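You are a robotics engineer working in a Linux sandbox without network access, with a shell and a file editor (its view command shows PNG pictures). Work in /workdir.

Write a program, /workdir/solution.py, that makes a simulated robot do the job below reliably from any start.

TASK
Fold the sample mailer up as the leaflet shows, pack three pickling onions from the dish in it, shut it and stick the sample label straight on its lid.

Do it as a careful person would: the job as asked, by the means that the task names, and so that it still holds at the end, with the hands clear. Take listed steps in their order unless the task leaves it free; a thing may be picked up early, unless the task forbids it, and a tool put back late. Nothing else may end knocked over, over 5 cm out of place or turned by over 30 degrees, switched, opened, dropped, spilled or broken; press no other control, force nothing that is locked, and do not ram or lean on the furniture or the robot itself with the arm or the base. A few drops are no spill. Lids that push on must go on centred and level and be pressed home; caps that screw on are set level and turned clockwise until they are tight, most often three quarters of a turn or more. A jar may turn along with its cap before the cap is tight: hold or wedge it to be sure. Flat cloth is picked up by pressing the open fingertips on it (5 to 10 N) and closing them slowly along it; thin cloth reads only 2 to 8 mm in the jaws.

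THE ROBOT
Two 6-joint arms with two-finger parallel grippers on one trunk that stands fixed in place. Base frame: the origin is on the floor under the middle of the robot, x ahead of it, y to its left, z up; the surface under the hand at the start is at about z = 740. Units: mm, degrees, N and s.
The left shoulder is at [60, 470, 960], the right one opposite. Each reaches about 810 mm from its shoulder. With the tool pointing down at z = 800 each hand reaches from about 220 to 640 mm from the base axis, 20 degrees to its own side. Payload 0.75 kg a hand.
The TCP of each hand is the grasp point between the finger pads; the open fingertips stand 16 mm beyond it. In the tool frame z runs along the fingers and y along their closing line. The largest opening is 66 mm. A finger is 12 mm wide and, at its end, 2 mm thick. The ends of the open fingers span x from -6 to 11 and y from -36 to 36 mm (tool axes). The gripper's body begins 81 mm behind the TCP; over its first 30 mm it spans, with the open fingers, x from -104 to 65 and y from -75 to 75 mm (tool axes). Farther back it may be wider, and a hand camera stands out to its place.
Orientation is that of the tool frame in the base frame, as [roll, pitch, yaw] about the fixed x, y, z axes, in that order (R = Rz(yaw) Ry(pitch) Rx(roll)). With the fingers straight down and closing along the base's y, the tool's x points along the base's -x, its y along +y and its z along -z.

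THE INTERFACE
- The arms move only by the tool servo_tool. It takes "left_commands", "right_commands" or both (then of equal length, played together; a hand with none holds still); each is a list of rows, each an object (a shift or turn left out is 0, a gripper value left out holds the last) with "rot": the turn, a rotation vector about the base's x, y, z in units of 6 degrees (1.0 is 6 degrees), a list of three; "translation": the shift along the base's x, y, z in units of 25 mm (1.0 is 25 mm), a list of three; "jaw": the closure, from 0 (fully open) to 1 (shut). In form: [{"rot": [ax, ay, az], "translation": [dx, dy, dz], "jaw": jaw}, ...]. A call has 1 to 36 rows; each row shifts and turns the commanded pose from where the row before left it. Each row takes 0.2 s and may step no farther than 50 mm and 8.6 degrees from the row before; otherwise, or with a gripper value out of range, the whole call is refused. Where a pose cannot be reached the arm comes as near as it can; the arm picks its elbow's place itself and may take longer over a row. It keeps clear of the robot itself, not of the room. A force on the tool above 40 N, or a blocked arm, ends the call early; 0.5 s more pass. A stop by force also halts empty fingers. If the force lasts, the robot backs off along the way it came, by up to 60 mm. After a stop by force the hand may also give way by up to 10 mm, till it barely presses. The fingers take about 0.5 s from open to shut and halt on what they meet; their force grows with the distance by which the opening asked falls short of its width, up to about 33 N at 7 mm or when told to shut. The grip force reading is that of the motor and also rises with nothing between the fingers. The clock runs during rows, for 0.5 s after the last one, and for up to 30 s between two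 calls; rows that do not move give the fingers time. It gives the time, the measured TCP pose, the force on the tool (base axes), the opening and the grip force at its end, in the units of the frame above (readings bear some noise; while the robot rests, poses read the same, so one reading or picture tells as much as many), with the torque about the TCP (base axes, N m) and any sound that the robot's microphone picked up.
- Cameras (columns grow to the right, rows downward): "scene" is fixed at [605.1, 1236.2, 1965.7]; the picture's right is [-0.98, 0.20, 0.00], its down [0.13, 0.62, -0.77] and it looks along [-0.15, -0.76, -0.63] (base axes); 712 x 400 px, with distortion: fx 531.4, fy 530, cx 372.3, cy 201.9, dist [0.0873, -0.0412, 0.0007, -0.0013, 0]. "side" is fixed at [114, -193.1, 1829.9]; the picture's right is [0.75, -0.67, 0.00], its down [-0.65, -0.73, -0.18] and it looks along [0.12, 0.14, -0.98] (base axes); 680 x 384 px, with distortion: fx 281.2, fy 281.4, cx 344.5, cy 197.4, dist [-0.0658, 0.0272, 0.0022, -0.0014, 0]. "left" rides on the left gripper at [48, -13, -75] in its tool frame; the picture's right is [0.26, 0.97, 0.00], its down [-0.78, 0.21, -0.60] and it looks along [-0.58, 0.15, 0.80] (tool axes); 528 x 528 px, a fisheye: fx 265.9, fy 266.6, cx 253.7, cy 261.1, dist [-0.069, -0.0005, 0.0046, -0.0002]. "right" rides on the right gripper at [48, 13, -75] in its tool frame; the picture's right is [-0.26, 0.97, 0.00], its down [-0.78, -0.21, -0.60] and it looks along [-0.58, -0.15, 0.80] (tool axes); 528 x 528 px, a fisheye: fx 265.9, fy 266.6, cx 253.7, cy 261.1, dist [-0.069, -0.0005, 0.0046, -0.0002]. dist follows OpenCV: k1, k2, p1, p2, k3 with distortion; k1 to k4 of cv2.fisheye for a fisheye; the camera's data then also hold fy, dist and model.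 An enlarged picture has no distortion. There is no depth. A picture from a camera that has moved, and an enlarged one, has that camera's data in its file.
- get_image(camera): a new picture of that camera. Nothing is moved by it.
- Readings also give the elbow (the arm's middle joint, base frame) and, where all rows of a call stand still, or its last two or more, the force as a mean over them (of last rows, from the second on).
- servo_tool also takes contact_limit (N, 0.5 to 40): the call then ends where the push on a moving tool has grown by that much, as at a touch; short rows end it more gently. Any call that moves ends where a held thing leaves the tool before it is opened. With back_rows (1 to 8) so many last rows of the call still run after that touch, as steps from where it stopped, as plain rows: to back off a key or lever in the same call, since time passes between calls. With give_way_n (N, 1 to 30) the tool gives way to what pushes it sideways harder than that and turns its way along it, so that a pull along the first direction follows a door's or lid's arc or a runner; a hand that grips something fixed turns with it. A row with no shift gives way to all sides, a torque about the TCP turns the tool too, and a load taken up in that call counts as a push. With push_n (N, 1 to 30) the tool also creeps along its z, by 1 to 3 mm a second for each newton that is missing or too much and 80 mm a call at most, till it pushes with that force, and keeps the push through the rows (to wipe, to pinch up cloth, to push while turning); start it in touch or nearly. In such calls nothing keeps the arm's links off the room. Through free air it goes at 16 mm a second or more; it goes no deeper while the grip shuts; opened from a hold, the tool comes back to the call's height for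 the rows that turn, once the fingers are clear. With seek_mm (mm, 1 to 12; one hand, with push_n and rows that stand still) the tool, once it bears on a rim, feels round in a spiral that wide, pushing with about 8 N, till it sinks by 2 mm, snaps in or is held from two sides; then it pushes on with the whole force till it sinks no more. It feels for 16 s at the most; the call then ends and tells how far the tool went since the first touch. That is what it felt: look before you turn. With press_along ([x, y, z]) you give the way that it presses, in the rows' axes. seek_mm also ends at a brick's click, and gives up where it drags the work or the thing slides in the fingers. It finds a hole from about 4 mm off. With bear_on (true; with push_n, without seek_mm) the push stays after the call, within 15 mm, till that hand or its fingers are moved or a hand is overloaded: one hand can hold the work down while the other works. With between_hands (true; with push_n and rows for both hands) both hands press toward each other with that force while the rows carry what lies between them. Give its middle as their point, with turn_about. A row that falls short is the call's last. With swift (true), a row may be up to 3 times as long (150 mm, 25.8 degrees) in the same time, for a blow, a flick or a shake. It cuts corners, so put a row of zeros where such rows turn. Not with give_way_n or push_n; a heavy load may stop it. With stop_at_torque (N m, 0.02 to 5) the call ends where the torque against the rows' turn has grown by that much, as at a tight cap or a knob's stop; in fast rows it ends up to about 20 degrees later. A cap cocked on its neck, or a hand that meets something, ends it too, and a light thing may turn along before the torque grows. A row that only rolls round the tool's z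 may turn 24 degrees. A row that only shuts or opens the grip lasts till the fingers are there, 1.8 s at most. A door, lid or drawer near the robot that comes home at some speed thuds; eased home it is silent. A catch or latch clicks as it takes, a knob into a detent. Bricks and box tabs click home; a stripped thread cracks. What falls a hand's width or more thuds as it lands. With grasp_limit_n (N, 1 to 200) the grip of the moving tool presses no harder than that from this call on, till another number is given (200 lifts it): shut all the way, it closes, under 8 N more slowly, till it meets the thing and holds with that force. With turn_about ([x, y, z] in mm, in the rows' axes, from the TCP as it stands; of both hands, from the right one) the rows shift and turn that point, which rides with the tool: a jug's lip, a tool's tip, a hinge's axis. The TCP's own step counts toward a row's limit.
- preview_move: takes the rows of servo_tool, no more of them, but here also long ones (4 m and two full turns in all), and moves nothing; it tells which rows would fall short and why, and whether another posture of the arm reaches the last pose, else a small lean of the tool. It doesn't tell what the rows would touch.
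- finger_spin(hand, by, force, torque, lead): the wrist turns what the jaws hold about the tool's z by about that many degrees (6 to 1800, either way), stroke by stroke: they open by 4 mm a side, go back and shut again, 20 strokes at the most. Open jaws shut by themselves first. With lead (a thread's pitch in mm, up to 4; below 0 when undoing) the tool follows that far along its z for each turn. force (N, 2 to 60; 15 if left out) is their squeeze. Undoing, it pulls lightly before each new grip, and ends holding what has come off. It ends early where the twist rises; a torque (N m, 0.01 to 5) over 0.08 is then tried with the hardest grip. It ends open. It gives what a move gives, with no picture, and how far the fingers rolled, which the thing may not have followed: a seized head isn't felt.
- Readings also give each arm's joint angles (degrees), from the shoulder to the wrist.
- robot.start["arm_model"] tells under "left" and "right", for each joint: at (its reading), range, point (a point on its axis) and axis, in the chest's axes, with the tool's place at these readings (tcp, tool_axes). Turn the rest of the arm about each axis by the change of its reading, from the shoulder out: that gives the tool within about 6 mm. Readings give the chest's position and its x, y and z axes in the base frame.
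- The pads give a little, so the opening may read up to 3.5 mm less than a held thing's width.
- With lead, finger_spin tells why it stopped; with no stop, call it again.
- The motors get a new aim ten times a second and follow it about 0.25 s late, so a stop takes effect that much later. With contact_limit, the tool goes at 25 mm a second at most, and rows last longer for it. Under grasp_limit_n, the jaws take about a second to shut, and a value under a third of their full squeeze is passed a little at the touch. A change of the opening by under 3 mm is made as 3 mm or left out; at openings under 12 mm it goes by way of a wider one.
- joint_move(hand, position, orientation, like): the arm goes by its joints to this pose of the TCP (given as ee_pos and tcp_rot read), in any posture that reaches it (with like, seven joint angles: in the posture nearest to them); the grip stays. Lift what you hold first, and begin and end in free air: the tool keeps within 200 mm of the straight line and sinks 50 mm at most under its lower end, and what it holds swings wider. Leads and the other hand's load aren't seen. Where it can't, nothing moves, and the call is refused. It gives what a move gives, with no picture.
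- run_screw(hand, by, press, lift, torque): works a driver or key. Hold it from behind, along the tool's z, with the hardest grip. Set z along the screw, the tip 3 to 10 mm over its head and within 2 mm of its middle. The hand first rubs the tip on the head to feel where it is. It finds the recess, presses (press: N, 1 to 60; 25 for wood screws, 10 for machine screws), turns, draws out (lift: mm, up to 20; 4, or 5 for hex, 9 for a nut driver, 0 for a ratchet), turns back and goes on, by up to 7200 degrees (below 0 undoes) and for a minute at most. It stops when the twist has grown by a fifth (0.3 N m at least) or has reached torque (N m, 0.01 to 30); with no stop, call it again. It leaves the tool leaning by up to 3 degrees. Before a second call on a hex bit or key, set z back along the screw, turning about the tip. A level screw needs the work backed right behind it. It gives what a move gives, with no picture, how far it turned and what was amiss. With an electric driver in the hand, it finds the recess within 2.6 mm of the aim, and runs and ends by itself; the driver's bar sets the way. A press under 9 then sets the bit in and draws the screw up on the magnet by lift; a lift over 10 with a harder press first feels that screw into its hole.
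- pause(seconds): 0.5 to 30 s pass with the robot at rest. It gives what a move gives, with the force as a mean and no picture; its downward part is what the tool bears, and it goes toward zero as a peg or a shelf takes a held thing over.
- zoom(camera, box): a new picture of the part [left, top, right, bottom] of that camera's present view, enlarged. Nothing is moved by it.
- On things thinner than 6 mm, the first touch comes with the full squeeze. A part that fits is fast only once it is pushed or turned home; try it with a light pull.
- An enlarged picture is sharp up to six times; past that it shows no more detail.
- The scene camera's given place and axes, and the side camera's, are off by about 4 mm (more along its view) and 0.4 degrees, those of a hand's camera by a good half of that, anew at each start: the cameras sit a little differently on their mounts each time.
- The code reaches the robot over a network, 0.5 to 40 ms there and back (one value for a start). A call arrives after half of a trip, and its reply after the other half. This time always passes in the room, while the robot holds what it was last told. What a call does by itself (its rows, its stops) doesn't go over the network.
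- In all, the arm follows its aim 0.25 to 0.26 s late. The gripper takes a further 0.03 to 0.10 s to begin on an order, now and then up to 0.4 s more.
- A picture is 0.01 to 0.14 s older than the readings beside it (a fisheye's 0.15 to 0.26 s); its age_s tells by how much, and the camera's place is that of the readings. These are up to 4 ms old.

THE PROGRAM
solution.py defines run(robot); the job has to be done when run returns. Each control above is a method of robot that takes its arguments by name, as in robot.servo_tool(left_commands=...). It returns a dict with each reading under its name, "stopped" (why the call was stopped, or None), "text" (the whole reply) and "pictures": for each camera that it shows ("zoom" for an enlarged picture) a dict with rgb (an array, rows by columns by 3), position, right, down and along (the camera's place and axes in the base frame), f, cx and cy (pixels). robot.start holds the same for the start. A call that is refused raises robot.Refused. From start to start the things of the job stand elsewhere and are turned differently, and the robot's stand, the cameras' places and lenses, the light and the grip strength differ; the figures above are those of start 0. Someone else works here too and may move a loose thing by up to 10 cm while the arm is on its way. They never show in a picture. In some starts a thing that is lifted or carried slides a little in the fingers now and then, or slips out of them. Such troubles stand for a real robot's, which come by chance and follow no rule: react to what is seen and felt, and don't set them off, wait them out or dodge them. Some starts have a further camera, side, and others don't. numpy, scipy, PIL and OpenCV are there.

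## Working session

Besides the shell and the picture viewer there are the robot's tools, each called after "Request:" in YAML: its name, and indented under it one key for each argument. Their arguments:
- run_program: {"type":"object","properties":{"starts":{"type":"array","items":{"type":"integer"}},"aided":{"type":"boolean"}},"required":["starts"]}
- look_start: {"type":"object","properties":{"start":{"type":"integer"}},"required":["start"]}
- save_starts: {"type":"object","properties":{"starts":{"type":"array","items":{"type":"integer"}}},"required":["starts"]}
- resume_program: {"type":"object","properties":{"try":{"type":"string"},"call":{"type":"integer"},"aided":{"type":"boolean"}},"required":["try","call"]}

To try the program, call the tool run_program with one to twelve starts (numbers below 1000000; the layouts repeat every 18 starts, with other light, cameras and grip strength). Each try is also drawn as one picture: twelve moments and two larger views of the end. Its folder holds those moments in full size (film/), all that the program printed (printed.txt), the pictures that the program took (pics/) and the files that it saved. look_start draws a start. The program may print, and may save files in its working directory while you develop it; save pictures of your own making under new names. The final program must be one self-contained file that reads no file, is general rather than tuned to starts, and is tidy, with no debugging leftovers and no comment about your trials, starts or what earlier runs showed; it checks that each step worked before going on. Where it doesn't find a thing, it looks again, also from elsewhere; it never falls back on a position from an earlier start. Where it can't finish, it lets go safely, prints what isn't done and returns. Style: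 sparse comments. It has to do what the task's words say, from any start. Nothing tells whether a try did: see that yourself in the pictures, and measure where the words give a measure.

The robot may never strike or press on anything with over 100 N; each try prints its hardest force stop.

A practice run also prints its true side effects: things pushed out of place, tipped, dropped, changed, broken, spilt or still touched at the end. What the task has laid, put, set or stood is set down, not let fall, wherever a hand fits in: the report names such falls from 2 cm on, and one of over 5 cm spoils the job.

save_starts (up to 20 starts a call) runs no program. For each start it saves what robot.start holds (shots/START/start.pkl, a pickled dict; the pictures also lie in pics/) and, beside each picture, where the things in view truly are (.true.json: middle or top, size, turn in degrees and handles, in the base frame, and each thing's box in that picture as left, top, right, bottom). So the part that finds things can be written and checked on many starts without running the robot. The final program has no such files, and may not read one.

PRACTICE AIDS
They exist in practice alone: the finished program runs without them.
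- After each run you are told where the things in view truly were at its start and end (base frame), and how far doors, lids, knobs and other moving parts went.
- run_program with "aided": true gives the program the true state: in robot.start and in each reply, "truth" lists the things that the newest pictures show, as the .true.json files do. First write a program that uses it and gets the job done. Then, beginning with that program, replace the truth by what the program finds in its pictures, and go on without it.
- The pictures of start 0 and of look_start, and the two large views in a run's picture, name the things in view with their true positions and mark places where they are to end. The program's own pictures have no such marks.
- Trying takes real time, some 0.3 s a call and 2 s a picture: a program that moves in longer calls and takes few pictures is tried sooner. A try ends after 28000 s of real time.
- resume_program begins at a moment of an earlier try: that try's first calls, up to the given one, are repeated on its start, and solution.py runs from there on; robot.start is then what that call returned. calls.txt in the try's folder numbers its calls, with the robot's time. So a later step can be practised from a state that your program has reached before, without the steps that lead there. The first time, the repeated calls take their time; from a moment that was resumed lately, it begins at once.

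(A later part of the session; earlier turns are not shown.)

```bash
cd /workdir && cat src/e_arm.py src/f_rig.py exp/dev.py; cat last.sh pts.sh mk.sh
```

```text
JOINTS = (0, 1, 3, 4, 5, 6)
STIFFNESS = vec(1.3, 4.0, 4.5, 0.7, 2.6, 0.15)  # N m a degree


class FixedCamera:
    """A room camera's error of place and aim."""

    def __init__(self):
        self.errors, self.white = np.zeros(6), None
        self.spread = np.diag(np.repeat([5.0, 0.4], 3) ** 2)

    def state(self):
        return None

    def camera(self, given, state):
        T = shifted(given, self.errors)
        return T, T[:3, 3], np.eye(6)


class Hand:
    """One arm: its readings, its last command, and the model of where it truly is."""

    def __init__(self, name, start):
        self.name, self.side = name, 1 if name == "left" else -1
        model = start["arm_model"][name]
        chest = vec(*start["chest position"])
        self.at = np.array(model["at"])[list(JOINTS)]
        self.range = np.array(model["range"])[list(JOINTS)]
        self.points = np.array(model["point"])[list(JOINTS)] + chest
        self.axes = np.array([unit(model["axis"][j]) for j in JOINTS])
        axes = Rotation.from_matrix(np.array(model["tool_axes"]).T).as_matrix()
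        self.home = pose(axes, model["tcp"] + chest)
        self.update(start)
        self.jaw = 0.0
        # A joint rests short of its command: by its play in the way it last went, and by its sag.
        self.lag = vec(0.18, 0.7, 0.4, 0.16, 0.18, 0.12, 0.66, 0.53, 0.38, 0.38, 0.2, 0.7, 0.4)
        self.lag_spread = np.diag(np.r_[np.zeros(6), 0.03 + 0.12 * self.lag] ** 2)
        self.restart()
        # Joint offsets, then the shift and turn of the camera on its mount.
        self.errors, self.white = np.zeros(12), None
        self.spread = np.diag(vec(0.6, 0.8, 0.8, 2.5, 2.5, 3.5, 2.5, 2.5, 2.5, 0.25, 0.25, 0.25) ** 2)
        self.local = np.zeros(6)

    def update(self, reply):
        n = self.name
        R = Rotation.from_euler("xyz", reply[n + "_tcp_rot"], degrees=True).as_matrix()
        self.read = pose(R, reply[n + "_ee_pos"])
        self.q = np.array(reply[n + "_joint angles"], float)[list(JOINTS)]
        self.force = vec(*reply[n + "_ft_force"])
        self.width = reply[n + "_gripper_width"]

    def restart(self):
        """At the start and after a stop, the command is the one that keeps the arm where it is."""
        self.goal, self.bend, self.lean, self.push = self.q.copy(), np.zeros(6), np.zeros(6), np.zeros(3)
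        self.command = self.chain(self.q + self.lag_terms(self.q) @ self.lag)[0]
        self.lag_spread[:6, :6] += np.diag([2, 2, 3, 0.8, 0.5, 0.2]) ** 2

    def step(self, q, jaw, push):
        """The servo row that brings the arm to these joint angles, pushing with that force."""
        bend = self.deflection(q, push)
        self.lean = np.clip(self.lean + (q + bend - self.goal - self.bend) / 0.15, -1, 1)
        self.goal, self.bend, self.jaw, self.push = q, bend, jaw, push
        d = difference(self.chain(q + bend + self.lag_terms(q) @ self.lag)[0], self.command)
        d /= max(1, np.linalg.norm(d[:3]) / 49, np.linalg.norm(d[3:]) / 8.5)
        self.command = shifted(self.command, d)
        return {"translation": (d[:3] / 25).tolist(), "rot": (d[3:] / 6).tolist(), "jaw": float(jaw)}

    def lag_terms(self, q):
        T, axes, points = self.chain(q)
        weight = T[:3, 3] - 120 * T[:3, 2]
        levers = ((1, (weight - points[1]) / 400), (2, (weight - points[2]) / 300),
                  (1, (points[2] - points[1]) / 300), (3, T[:3, 2]), (4, T[:3, 2]))
        A = np.hstack([np.diag(self.lean), np.zeros((6, 7))])
        for k, (j, lever) in enumerate(levers):
            A[j, 6 + k] = axes[j] @ np.cross(lever, Z)
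        for j in (1, 2):
            A[j, 10 + j] = self.lean[j] * (abs(A[j, 5 + j]) - 1)
        return A

    def learn_lag(self, drift):
        """Refines the lag, and where the command really lies, from a hand at rest in free air."""
        J, P = self.jacobian(self.q)[1], self.lag_spread
        P[:3, :3] += np.eye(3) * drift ** 2
        H = np.hstack([-np.eye(6), J @ self.lag_terms(self.q)])
        H[3:, 3:6] = -self.read[:3, :3]
        noise = J @ np.diag((0.25 + self.lag[:6] * (1 - np.abs(self.lean))) ** 2) @ J.T + 0.01 * np.eye(6)
        gain = P @ H.T @ np.linalg.inv(H @ P @ H.T + noise)
        step = gain @ (difference(self.command, self.read) - H[:, 6:] @ self.lag)
        self.lag_spread = P - gain @ H @ P
        self.lag = self.lag + step[6:]
        self.command = shifted(self.command, np.r_[step[:3], self.read[:3, :3] @ step[3:6]])

    def chain(self, q):
        """Tool pose, and each joint's axis and point, at these joint angles."""
        T, axes, points = np.eye(4), [], []
        turns = Rotation.from_rotvec(self.axes * np.radians(q - self.at)[:, None]).as_matrix()
        for R, a, p in zip(turns, self.axes, self.points):
            axes.append(T[:3, :3] @ a)
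            points.append(apply(T, p))
            T = T @ pose(R, p - R @ p)
        return T @ self.home, np.array(axes), np.array(points)

    def jacobian(self, q):
        T, axes, points = self.chain(q)
        return T, np.vstack([np.radians(np.cross(axes, T[:3, 3] - points)).T, axes.T])

    def state(self):
        return self.q.copy(), self.read.copy()

    def corrected(self, q, read):
        return self.chain(q + self.errors[:6])[0] @ inv(self.chain(q)[0]) @ read

    def camera(self, given, state):
        """True camera pose, the TCP, and how both change with each calibration error."""
        tool = self.corrected(*state)
        T = tool @ shifted(np.eye(4), self.errors[6:]) @ inv(state[1]) @ given
        J = self.jacobian(state[0] + self.errors[:6])[1]
        return T, tool[:3, 3], np.hstack([J, np.kron(np.eye(2), tool[:3, :3])])

    @property
    def T(self):
        """Where the tool truly is."""
        return shifted(self.corrected(self.q, self.read), self.local)

    @property
    def aimed(self):
        """Where the tool is meant to be."""
        return shifted(self.chain(self.goal + self.errors[:6])[0], self.local)

    def deflection(self, q, force):
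        return np.degrees(self.jacobian(q)[1][:3].T @ force) / 1000 / STIFFNESS

    def solve(self, target, q, offset=0.0):
        """Joint angles near q that give this pose, and by how much they miss it."""
        scale = vec(1, 1, 1, 3, 3, 3)
        for _ in range(30):
            T, J = self.jacobian(q)
            e = difference(target, T) * scale
            if np.abs(e).max() < 0.05:
                break
            J = J * scale[:, None]
            step = np.linalg.solve(J.T @ J + 0.01 * np.eye(6), J.T @ e)
            q = np.clip(q + step / max(1, np.abs(step).max() / 15), *(self.range.T + [[3], [-3]] + offset))
        return q, np.abs(e).max()

    def posture(self, target):
        """Joint angles for a pose, with the elbow up and the wrist bent down."""
        for roll in (0, 110, -110):
            q, miss = self.solve(shifted(target, -self.local), vec(40, 20, 80, 0, 70, roll), self.errors[:6])
            if miss < 1.5 and q[4] > 0:
                return q - self.errors[:6]
        raise OutOfReach(f"the {self.name} hand can't reach {np.round(target[:3, 3])}")

    def rows_between(self, a, b):
        poses = [self.chain(q)[0] for q in np.linspace(a, b, 7)]
        d = np.array([difference(A, B) for A, B in zip(poses, poses[1:])]) * 6
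        return int(max(*np.linalg.norm(d[:, :3], axis=1) / 32, *np.linalg.norm(d[:, 3:], axis=1) / 7.5)) + 1

    def route(self, end, jaw, things):
        """Postures by way of which the gripper gets to `end` well clear of these points."""
        def room(q):
            return clearance(self.chain(q + self.errors[:6])[0], min(jaw, self.jaw), things)

        nodes = [self.goal, end]
        stops = [self.posture(pose(aim(-Z, -X), vec(1, self.side, 1) * at))[:3]
                 for at in ((330, 260, 900), (290, 150, 900), (330, 330, 980), (300, 60, 960), (420, 300, 900))]
        for q in nodes[:2]:
            T = self.chain(q)[0]
            aside = [self.solve(shifted(T, d), q) for d in (45 * Z, 100 * Z, -60 * T[:3, 2], 70 * self.side * Y)]
            nodes += [p for p, miss in aside if miss < 1.5] + [np.r_[stop, q[3:]] for stop in stops]
        need = [min(25, room(q) - 2) for q in nodes[:2]] + [25] * len(nodes)
        cost = np.array([[3 + np.abs((a - b) * (1, 1, 1, 0.5, 0.5, 0.5)).max() for b in nodes] for a in nodes])
        checked = set()
        while True:
            towards, path = dijkstra(cost, indices=1, return_predecessors=True)[1], [0]
            while path[-1] != 1:
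                path.append(towards[path[-1]])
            legs = {(min(leg), max(leg)) for leg in zip(path, path[1:])} - checked
            if not legs:
                return [nodes[k] for k in path[1:]]
            for i, j in legs:
                least = min(room(q) for q in np.linspace(nodes[i], nodes[j], 2 * self.rows_between(nodes[i], nodes[j]) + 1))
                cost[i, j] = cost[j, i] = cost[i, j] + 3 * max(0, min(need[i], need[j]) - least) ** 2 + 1e4 * (least <= 0)
            checked |= legs


def hull(jaw):
    """The gripper as boxes in its tool frame: rail, camera, motor, wrist and three parts of the fingers."""
    half = 33 * (1 - jaw)
    return np.array([[(-25, -77, -112), (25, 77, -82)], [(40, -25, -100), (65, 25, -75)],
                     [(-104, -27, -150), (-30, 27, -105)], [(-35, -35, -235), (35, 35, -112)],
                     [(-27, -half - 38, -82), (31, half + 38, -45)], [(-20, -half - 25, -45), (24, half + 25, -15)],
                     [(-12, -half - 13, -15), (16, half + 13, 16)]], float)


def box_points(low, high, step=22):
    axes = [np.linspace(a, b, int((b - a) / step) + 2) for a, b in zip(low, high)]
    grid = np.stack(np.meshgrid(*axes), -1).reshape(-1, 3)
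    return grid[np.any((grid == low) | (grid == high), 1)]


def clearance(T, jaw, points):
    """How near a gripper at this pose comes to the points or the table."""
    boxes = hull(jaw)
    q = apply(inv(T), points[np.linalg.norm(points - apply(T, -100 * Z), axis=1) < 200])[:, None]
    gaps = np.linalg.norm(np.maximum(np.maximum(boxes[:, 0] - q, q - boxes[:, 1]), 0), axis=2)
    return min(gaps.min(initial=50), T[2, 3] + (boxes * T[2, :3]).min(1).sum(1).min() - TABLE)


def difference(A, B):
    return np.r_[A[:3, 3] - B[:3, 3], rotvec(A[:3, :3] @ B[:3, :3].T)]


def shifted(T, d):
    d = np.asarray(d, float)
    R = T[:3, :3] if len(d) == 3 else from_rotvec(d[3:]) @ T[:3, :3]
    return pose(R, T[:3, 3] + d[:3])


def between(A, B, t):
    return shifted(A, difference(B, A) * t)


class Rig:
    """Both arms and the cameras; poses given to it are true ones in the base frame."""

    def __init__(self, robot):
        self.robot = robot
        self.left, self.right = Hand("left", robot.start), Hand("right", robot.start)
        self.hands = (self.left, self.right)
        self.fixed = {n: View(p) for n, p in robot.start["pictures"].items() if n not in ("left", "right")}
        self.sources = {"left": self.left, "right": self.right, **{name: FixedCamera() for name in self.fixed}}
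        self.reply, self.clicks = robot.start, 0

    def take(self, reply):
        self.reply = reply
        heard(reply)
        self.clicks += str(reply.get("heard")).count("click")
        for hand in self.hands:
            hand.update(reply)
        return reply

    def wait(self, seconds=0.5):
        self.take(self.robot.pause(seconds=seconds))

    def shot(self, camera, box=None):
        if box is None:
            picture = seen(self.robot.get_image(camera=camera))["pictures"][camera]
        else:
            picture = seen(self.robot.zoom(camera=camera, box=[int(b) for b in box]))["pictures"]["zoom"]
        source = self.sources[camera]
        return Shot(picture, source, (0.8, 0.2) if source in self.hands else (0.3, 0.02))

    def close_ups(self, points, margin):
        """What each room camera shows of these points and that many mm around them."""
        shots = []
        for name, view in self.fixed.items():
            uv, size = view.project(points), view.rgb.shape[1::-1]
            pad = margin * view.f[0] / np.linalg.norm(points.mean(0) - view.T[:3, 3])
            low, high = np.clip([uv.min(0) - pad, uv.max(0) + pad], 0, size)
            if min(high - low) > 20:
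                shots.append(self.shot(name, [*low, *high]))
        return shots

    def plan(self, paths, speed, spin):
        """Joint angles, jaw values and pushes, row by row, for paths played in step."""
        rows = {hand: [] for hand in paths}
        q = {h: h.goal + h.errors[:6] for h in paths}
        here = {h: (h.aimed, h.jaw, h.push) for h in paths}
        for k in range(max(len(path) for path in paths.values())):
            goal = {}
            for hand, path in paths.items():
                step = path[min(k, len(path) - 1)]
                step = step if isinstance(step, tuple) else (step,)
                goal[hand] = [old if new is None else new for new, old in zip(step + (None, None), here[hand])]
            count = 1
            for hand in paths:
                d = difference(goal[hand][0], here[hand][0])
                count = max(count, np.linalg.norm(d[:3]) / speed, np.linalg.norm(d[3:]) / spin,
                            np.linalg.norm(goal[hand][2] - here[hand][2]) / 4)
            count = int(np.ceil(count - 1e-3))
            for hand in paths:
                (A, _, a), (B, jaw, b) = here[hand], goal[hand]
                for t in np.arange(1, count + 1) / count:
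                    target = shifted(between(A, B, t), -hand.local)
                    q[hand], miss = hand.solve(target, q[hand], hand.errors[:6])
                    if miss > 1.5:
                        raise OutOfReach(f"the {hand.name} hand can't reach {np.round(target[:3, 3])} ({np.round(q[hand])})")
                    rows[hand].append((q[hand] - hand.errors[:6], jaw, a + (b - a) * t))
            here = goal
        return rows

    def play(self, rows, **options):
        while count := min(36, len(next(iter(rows.values())))):
            commands = {hand.name + "_commands": [hand.step(*row) for row in path[:count]] for hand, path in rows.items()}
            stopped = self.take(self.robot.servo_tool(**commands, **options))["stopped"]
            if stopped:
                log("STOP", stopped[:70])
                rows = {h: rows.get(h) or [(h.goal, h.jaw, h.push)] * len(next(iter(rows.values()))) for h in self.hands}
                for hand in self.hands:
                    hand.restart()
                row = re.search(r"row (\d+).*held thing", stopped)
                if not row:
                    return stopped
                count = int(row[1]) - 1 if int(row[1]) > 1 else 0
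            rows = {hand: path[count:] for hand, path in rows.items()}
        return None

    def move(self, paths, speed=30, spin=7, **options):
        """paths: hand -> poses, or (pose, jaw, push) with None for no change. Tells why it was stopped, if it was."""
        holders = {h: h.push for h in self.hands if h not in paths and h.push.any()}
        stopped = self.play(self.plan(paths, speed, spin), **options)
        if stopped and holders:
            self.play(self.plan({h: [(h.aimed, None, 0.7 * push)] for h, push in holders.items()}, speed, spin))
        return stopped

    def swing(self, hand, postures, jaw):
        """Takes a hand through these joint angles, so that the wrist rolls the way it can."""
        rows = [(q, jaw, np.zeros(3)) for a, b in zip([hand.goal] + postures, postures)
                for q in np.linspace(a, b, hand.rows_between(a, b) + 1)[1:]]
        if stopped := self.play({hand: rows}):
            raise Failed(f"a hand met something on its way: {stopped}")

    def fly(self, paths, speed=30, spin=7, within=None):
        """A move through free air; with a tolerance, the hands are then trimmed to it."""
        rows = self.plan(paths, speed, spin)
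        stopped = self.play({hand: path + path[-1:] for hand, path in rows.items()})
        for attempt in range(5):
            if stopped:
                raise Failed(f"a hand met something on its way: {stopped}")
            for hand in rows:
                hand.learn_lag(0.2 if attempt == 0 else 1.0)
            rows = {h: [(h.goal, h.jaw, h.push)] * 2 for h in rows
                    if within and attempt < 4 and np.linalg.norm(difference(h.aimed, h.T)[:3]) > within}
            if not rows:
                return
            for hand in rows:
                off = hand.goal - hand.q
                hand.lean = np.where(np.abs(off) > 0.12, np.sign(off), hand.lean)
            stopped = self.play(rows)

import pickle, os
LOG = None
def log(*a):
    global LOG
    if LOG is None:
        LOG = open('log.txt', 'w')
    print(*[np.round(x,1) if isinstance(x,(float,np.floating)) else x for x in a], file=LOG, flush=True)
np.set_printoptions(precision=1, suppress=True, linewidth=200)
TRUE_NAMES = {'front wall':'front','back wall':'back','lid':'lid','tuck flap':'tuck'}
for _s,_S in (('left','L'),('right','R')):
    for _a,_b in (('outer wall','outer'),('wall top','top'),('inner wall','inner'),('front ear','frontear'),('back ear','backear'),('lid wing','wing')):
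        TRUE_NAMES[_s+' '+_a]=_b+_S
def truth(reply):
    out={}
    for t in reply.get('truth',[]):
        if t['name']=='sample mailer': out['at']=(*t['centre'],t['yaw'],t['tilt']);out['tilt']=t['tilt']
        elif 'now' in t: out[TRUE_NAMES[t['name'][14:]]]=t['now']
    return out
def snap(g,tag,P=None,size=260,cams=('scene',),say=False):
    from PIL import Image
    out={}
    for cam in cams:
        if cam in ('left','right'):
            r=g.robot.get_image(camera=cam);im=r['pictures'][cam]['rgb']
        else:
            v=View(g.views[cam]);c=v.project(P);s=size*v.f[0]/np.linalg.norm(P-v.T[:3,3])
            h,w=v.rgb.shape[:2]
            box=[max(0,c[0]-s*.7),max(0,c[1]-s*.5),min(w,c[0]+s*.7),min(h,c[1]+s*.5)]
            r=g.robot.zoom(camera=cam,box=[int(b) for b in box]);im=r['pictures']['zoom']['rgb']
        im=np.ascontiguousarray(im);cv2.putText(im,tag,(5,18),0,.6,(255,255,0),1,cv2.LINE_AA)
        snap.n=getattr(snap,'n',0)+1
        os.makedirs('snap',exist_ok=True);Image.fromarray(im).save(f'snap/{snap.n:03d}_{tag}_{cam}.png')
        out.update(truth(r))
    if say: log('  ',tag,out)
    return out
def save(g,M,name):
    r=g.robot;g.robot=None
    def flat(o): return {k:v for k,v in o.__dict__.items()}
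    pickle.dump(dict(views=g.views,M=flat(M),src={k:flat(v) for k,v in g.sources.items()}),open(name+'.pkl','wb'))
    g.robot=r;log('saved',name,'t',g.reply['time'])
def restore(robot,path):
    d=pickle.load(open(path,'rb'))
    g=Rig.__new__(Rig);g.robot=robot;g.clicks=0;g.views=d['views'];g.sources={}
    for k,v in d['src'].items():
        c=Hand if k in('left','right') else FixedCamera
        o=c.__new__(c);o.__dict__.update(v);g.sources[k]=o
    g.left,g.right=g.sources['left'],g.sources['right'];g.hands=(g.left,g.right)
    M=Mailer(0,0,0);M.__dict__.update(d['M']);M.angles.setdefault('tilt',0.0);g.fixed={n:View(p) for n,p in g.views.items() if n not in('left','right')}
    g.wait()
    return g,M
TIP=vec(2,0,17)
def tipat(M,p,z,x,tip=TIP):
    R=aim(vec(*z),vec(*x));return M.T@pose(R,vec(*p)-R@tip)
def tip(M,h,tip=TIP): return apply(inv(M.T)@h.T,tip)
def mf(M,h): return M.T[:3,:3].T@h.force
def follow(g,M,T0):
    """dev: shift M by the true change of place since T0 (truth 'at')"""
    a=truth(g.reply).get('at')
    if a is None: return T0
    M.place=M.place+vec(a[0]-T0[0],a[1]-T0[1],a[3]-T0[3]);return a
BODY={'rail':((-25,-77,-112),(25,77,-82)),'cam':((40,-32,-100),(65,32,-75)),'lump':((-104,-27,-150),(-30,27,-105)),'wrist':((-35,-35,-235),(35,35,-112))}
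def _pts(lo,hi):
    g=np.stack(np.meshgrid(*[np.linspace(a,b,max(2,int((b-a)/12)+1)) for a,b in zip(lo,hi)],indexing='ij'),-1).reshape(-1,3)
    return g[np.any((g==lo)|(g==hi),1)]
BPTS=np.vstack([_pts(*b) for b in BODY.values()])
def bdist(T,P):
    q=apply(inv(T),P);best=(1e9,'',0)
    for n,(lo,hi) in BODY.items():
        d=np.maximum(lo-q,q-hi);d=np.linalg.norm(np.maximum(d,0),axis=1)+np.minimum(d.max(1),0)
        if d.min()<best[0]: best=(d.min(),n,d.argmin())
    return best
def near_things(b,limit=12):
    g=b.rig;out=[];M=b.mailer.copy();M.angles.update({k:v for k,v in getattr(b,'seen',{}).items() if k!='at'})
    F=M.frames()[EDGE_PANEL];E=np.einsum('kij,kj->ki',F[:,:3,:3],EDGE_AT)+F[:,:3,3]
    for h in g.hands:
        P=apply(h.T,BPTS);n=h.name[0]
        d=np.maximum(P[:,0]-175,np.maximum(P[:,2]-850,805-P[:,2])).min()
        if d<limit: out.append(f'{n}:platform {d:.0f}')
        if P[:,2].min()-TABLE<limit: out.append(f'{n}:table {P[:,2].min()-TABLE:.0f}')
        d,part,k=bdist(h.T,E)
        if d<limit: out.append(f'{n}:{part}-{list(PANELS)[EDGE_PANEL[k]]} {d:.0f}')
    d=bdist(g.left.T,apply(g.right.T,BPTS))
    if d[0]<40: out.append(f'hands {d[0]:.0f}')
    return ' '.join(out)
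def rep(b,tag,*names,pic=None,cams=('scene',),size=330):
    """dev: log truth; pic -> snapshot"""
    if not hasattr(b,'seen'): b.seen={}
    b.seen.update(truth(b.rig.reply))
    if 'side' in b.rig.views and names and getattr(b,'fresh',0): b.seen.update(truth(b.rig.robot.get_image(camera='side')))
    if pic is not None: b.seen.update(snap(b.rig,tag,apply(b.mailer.T,pic),size,cams))
    log(tag,' '.join(f'{n[:1] if len(n)<7 else n}{b.seen.get(n,np.nan):.0f}' for n in names),'at',[int(a) for a in b.seen.get('at',[])[:4] if not 700<a<800],near_things(b))
def sync(b):
    """dev: place the model by the truth"""
    for c in ('scene','side'):
        if c in b.rig.views: b.seen.update(truth(b.rig.robot.get_image(camera=c)))
    a=b.seen['at'];b.mailer.place=vec(a[0],a[1],a[3])+b.bias
    b.mailer.angles.update({k:v for k,v in b.seen.items() if k!='at'})
def load(robot,path,cls):
    g,M=restore(robot,path);b=cls(g,M);b.seen={}
    d=pickle.load(open(path,'rb'))
    b.bias=d.get('bias',0);b.__dict__.update(d.get('extra',{}))
    begin(b)
    if not b.around: b.around={'dish':box_points((250,250,740),(450,300,786)),'feeder':box_points((290,-500,740),(420,-395,816)),'leaflet':box_points((620,-150,740),(660,150,950))}
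    return b
def keep(b,name):
    save(b.rig,b.mailer,name);d=pickle.load(open(name+'.pkl','rb'));d['bias']=0
    d['extra']={k:v for k,v in b.__dict__.items() if k not in('rig','mailer','seen','bias')};pickle.dump(d,open(name+'.pkl','wb'))
def where(b,h,tag,T=None,pic=None):
    T=h.aimed if T is None else T
    t=truth(b.rig.reply);at=t.pop('at',[])
    log('   ',tag,'err',b.mailer.T[:3,:3].T@(h.T-T)[:3,3],'w',h.width,'g',b.rig.reply.get(h.name+'_grasp_force'),[int(a) for a in at],' '.join(f'{k}={v:.0f}' for k,v in t.items() if abs(v)>1.5 and k[:3] in('inn','top','out','win')))
    if getattr(b,'pics',0): snap(b.rig,tag,h.T[:3,3],90,b.pics)
def ears(b):
    r=b.rig.robot.get_image(camera='side' if 'side' in b.rig.views else 'scene')
    log('   ears',{t['name'][14:-4]:(t['centre'][2]-740,t['now']) for t in r['truth'] if t['name'].endswith(' ear')})
def close_up(b,cam,P,half,tag):
    from PIL import Image
    g=b.rig;s=g.shot(cam);P=apply(b.mailer.T,P);c=s.project(P);r=half*s.f[0]/np.linalg.norm(P-s.T[:3,3])
    rr=g.robot.zoom(camera=cam,box=[int(max(0,c[0]-r)),int(max(0,c[1]-r)),int(min(527,c[0]+r)),int(min(527,c[1]+r))]);im=np.ascontiguousarray(rr['pictures']['zoom']['rgb'])
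    cv2.putText(im,tag,(5,18),0,.6,(255,255,0),1,cv2.LINE_AA);snap.n=getattr(snap,'n',0)+1
    os.makedirs('snap',exist_ok=True);Image.fromarray(im).save(f'snap/{snap.n:03d}_{tag}_{cam}.png')
def sounds(g): return [l for l in g.reply['text'].split('\n') if 'sound' in l.lower() or 'click' in l]
def heard(r):
    if r.get('heard'): log('HEARD',r['heard'])

FRESH={}
def seen(r):
    FRESH.update(truth(r));return r
def looked(b,shots,names):
    M=b.mailer;t=dict(FRESH);FRESH.clear();a=t.get('at');looked.n=getattr(looked,'n',0)+1
    if not hasattr(b,'seen'): b.seen={}
    b.seen.update(t)
    import traceback;st=[f.name for f in traceback.extract_stack() if f.filename.endswith('solution.py')]
    off=[f'{k}={M.angles[k]:.0f}/{t.get(k,np.nan):.0f}'+(f'~{M.doubt[k]:.0f}' if k in names else '') for k in M.angles if k in names or abs(M.angles[k]-t.get(k,M.angles[k]))>5]
    log(f'look{looked.n}',st[-3],M.place.round().astype(int),'err',M.place-vec(a[0],a[1],a[3]) if a else '?','sup %.0f'%M.support,*off)
    os.makedirs('looks',exist_ok=True)
    pickle.dump(dict(M=M.__dict__,t=t,shots=[{k:(cv2.imencode('.png',v)[1] if k=='rgb' else v) for k,v in s.__dict__.items() if k in('rgb','T','f','c','k','fisheye','start','pivot','basis','sigma','error','given','state')}|{'src':[n for n,v in b.rig.sources.items() if v is s.source][0]} for s in shots],src={k:v.__dict__ for k,v in b.rig.sources.items()}),open(f'looks/{looked.n}.pkl','wb'))
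def trace():
    import traceback,sys
    return '>'.join(f.name for f in traceback.extract_tb(sys.exc_info()[2])[1:])
TIMES={}
class Timed:
    def __init__(s,r): s.r=r;s.start=r.start;s.Refused=r.Refused
    def __getattr__(s,n):
        import time
        def f(**k):
            t=time.time();out=getattr(s.r,n)(**k);e=TIMES.setdefault(n,[0,0]);e[0]+=1;e[1]+=time.time()-t;return out
        return f
def begin(b):
    import time
    b.rig.views=getattr(b.rig,'views',None) or b.rig.robot.start['pictures'];b.seen={};b.rig.robot=Timed(b.rig.robot);begin.t=time.time()
def times():
    import time
    log('TIMES %.0f cpu %.0f'%(time.time()-begin.t,time.process_time()),{k:(n,round(t)) for k,(n,t) in TIMES.items()})
def mark(b,step):
    name=getattr(step,'__name__',None) or step.func.__name__+suffix(step.args[0])
    b.n=getattr(b,'n',0)+1;log('==',b.n,name);keep(b,'s%d'%b.n)
def finish(b):
    times();log('END t',b.rig.reply['time']);label_state(b,'end',b.mailer.T)
    log(b.seen);snap(b.rig,'end',apply(b.mailer.T,(0,0,50)),300,tuple(b.rig.fixed))
def label_state(b,tag,F):
    h=b.rig.right
    t=[t for c in ('right','left','scene') for t in b.rig.robot.get_image(camera=c).get('truth',[]) if t['name']=='sample label'][:1]
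    log('  label',tag,F[:3,:3].T@(h.T-h.aimed)[:3,3],h.width,[(apply(inv(F),k['centre']),round(wrap(k['yaw']-np.degrees(np.arctan2(F[1,0],F[0,0])))),k['tilt'],k['foot_top_z']) for k in t],near_things(b))
#!/bin/bash
# last.sh [run-prefix]: log of the newest try (V=regex to hide, G=regex to keep, N lines), montage of its snaps
cd /workdir; d=${D:-$(ls -dt runs/*/ | head -1)}; echo $d; grep -v "${V:-touch\|^saved}" $d/log.txt | grep "${G:-.}" | cut -c1-${W:-170} | tail -${N:-60}; tail -2 $d/printed.txt
if [ -d $d/snap ]; then python3 mont.py v/a.png ${1:-3} ${2:-0.9} $d/snap/*.png; else python3 -c "from PIL import Image;Image.new('RGB',(8,8)).save('v/a.png')"; fi
#!/bin/bash
# pts.sh run-dir: resume points
d=$(ls -d /workdir/runs/$1* | head -1); grep -B1 -h '^saved' $d/log.txt | grep -v '^--' | paste - - | while read a n name b s c t; do echo -n "$s:$name@$(grep " $t s " $d/calls.txt | tail -1 | awk '{print $1}') "; done; echo
#!/bin/bash
cd /workdir; cat src/*.py "$@" > solution.py; cat src/*.py > lib.py; python3 -c "import ast;ast.parse(open('solution.py').read())"
```

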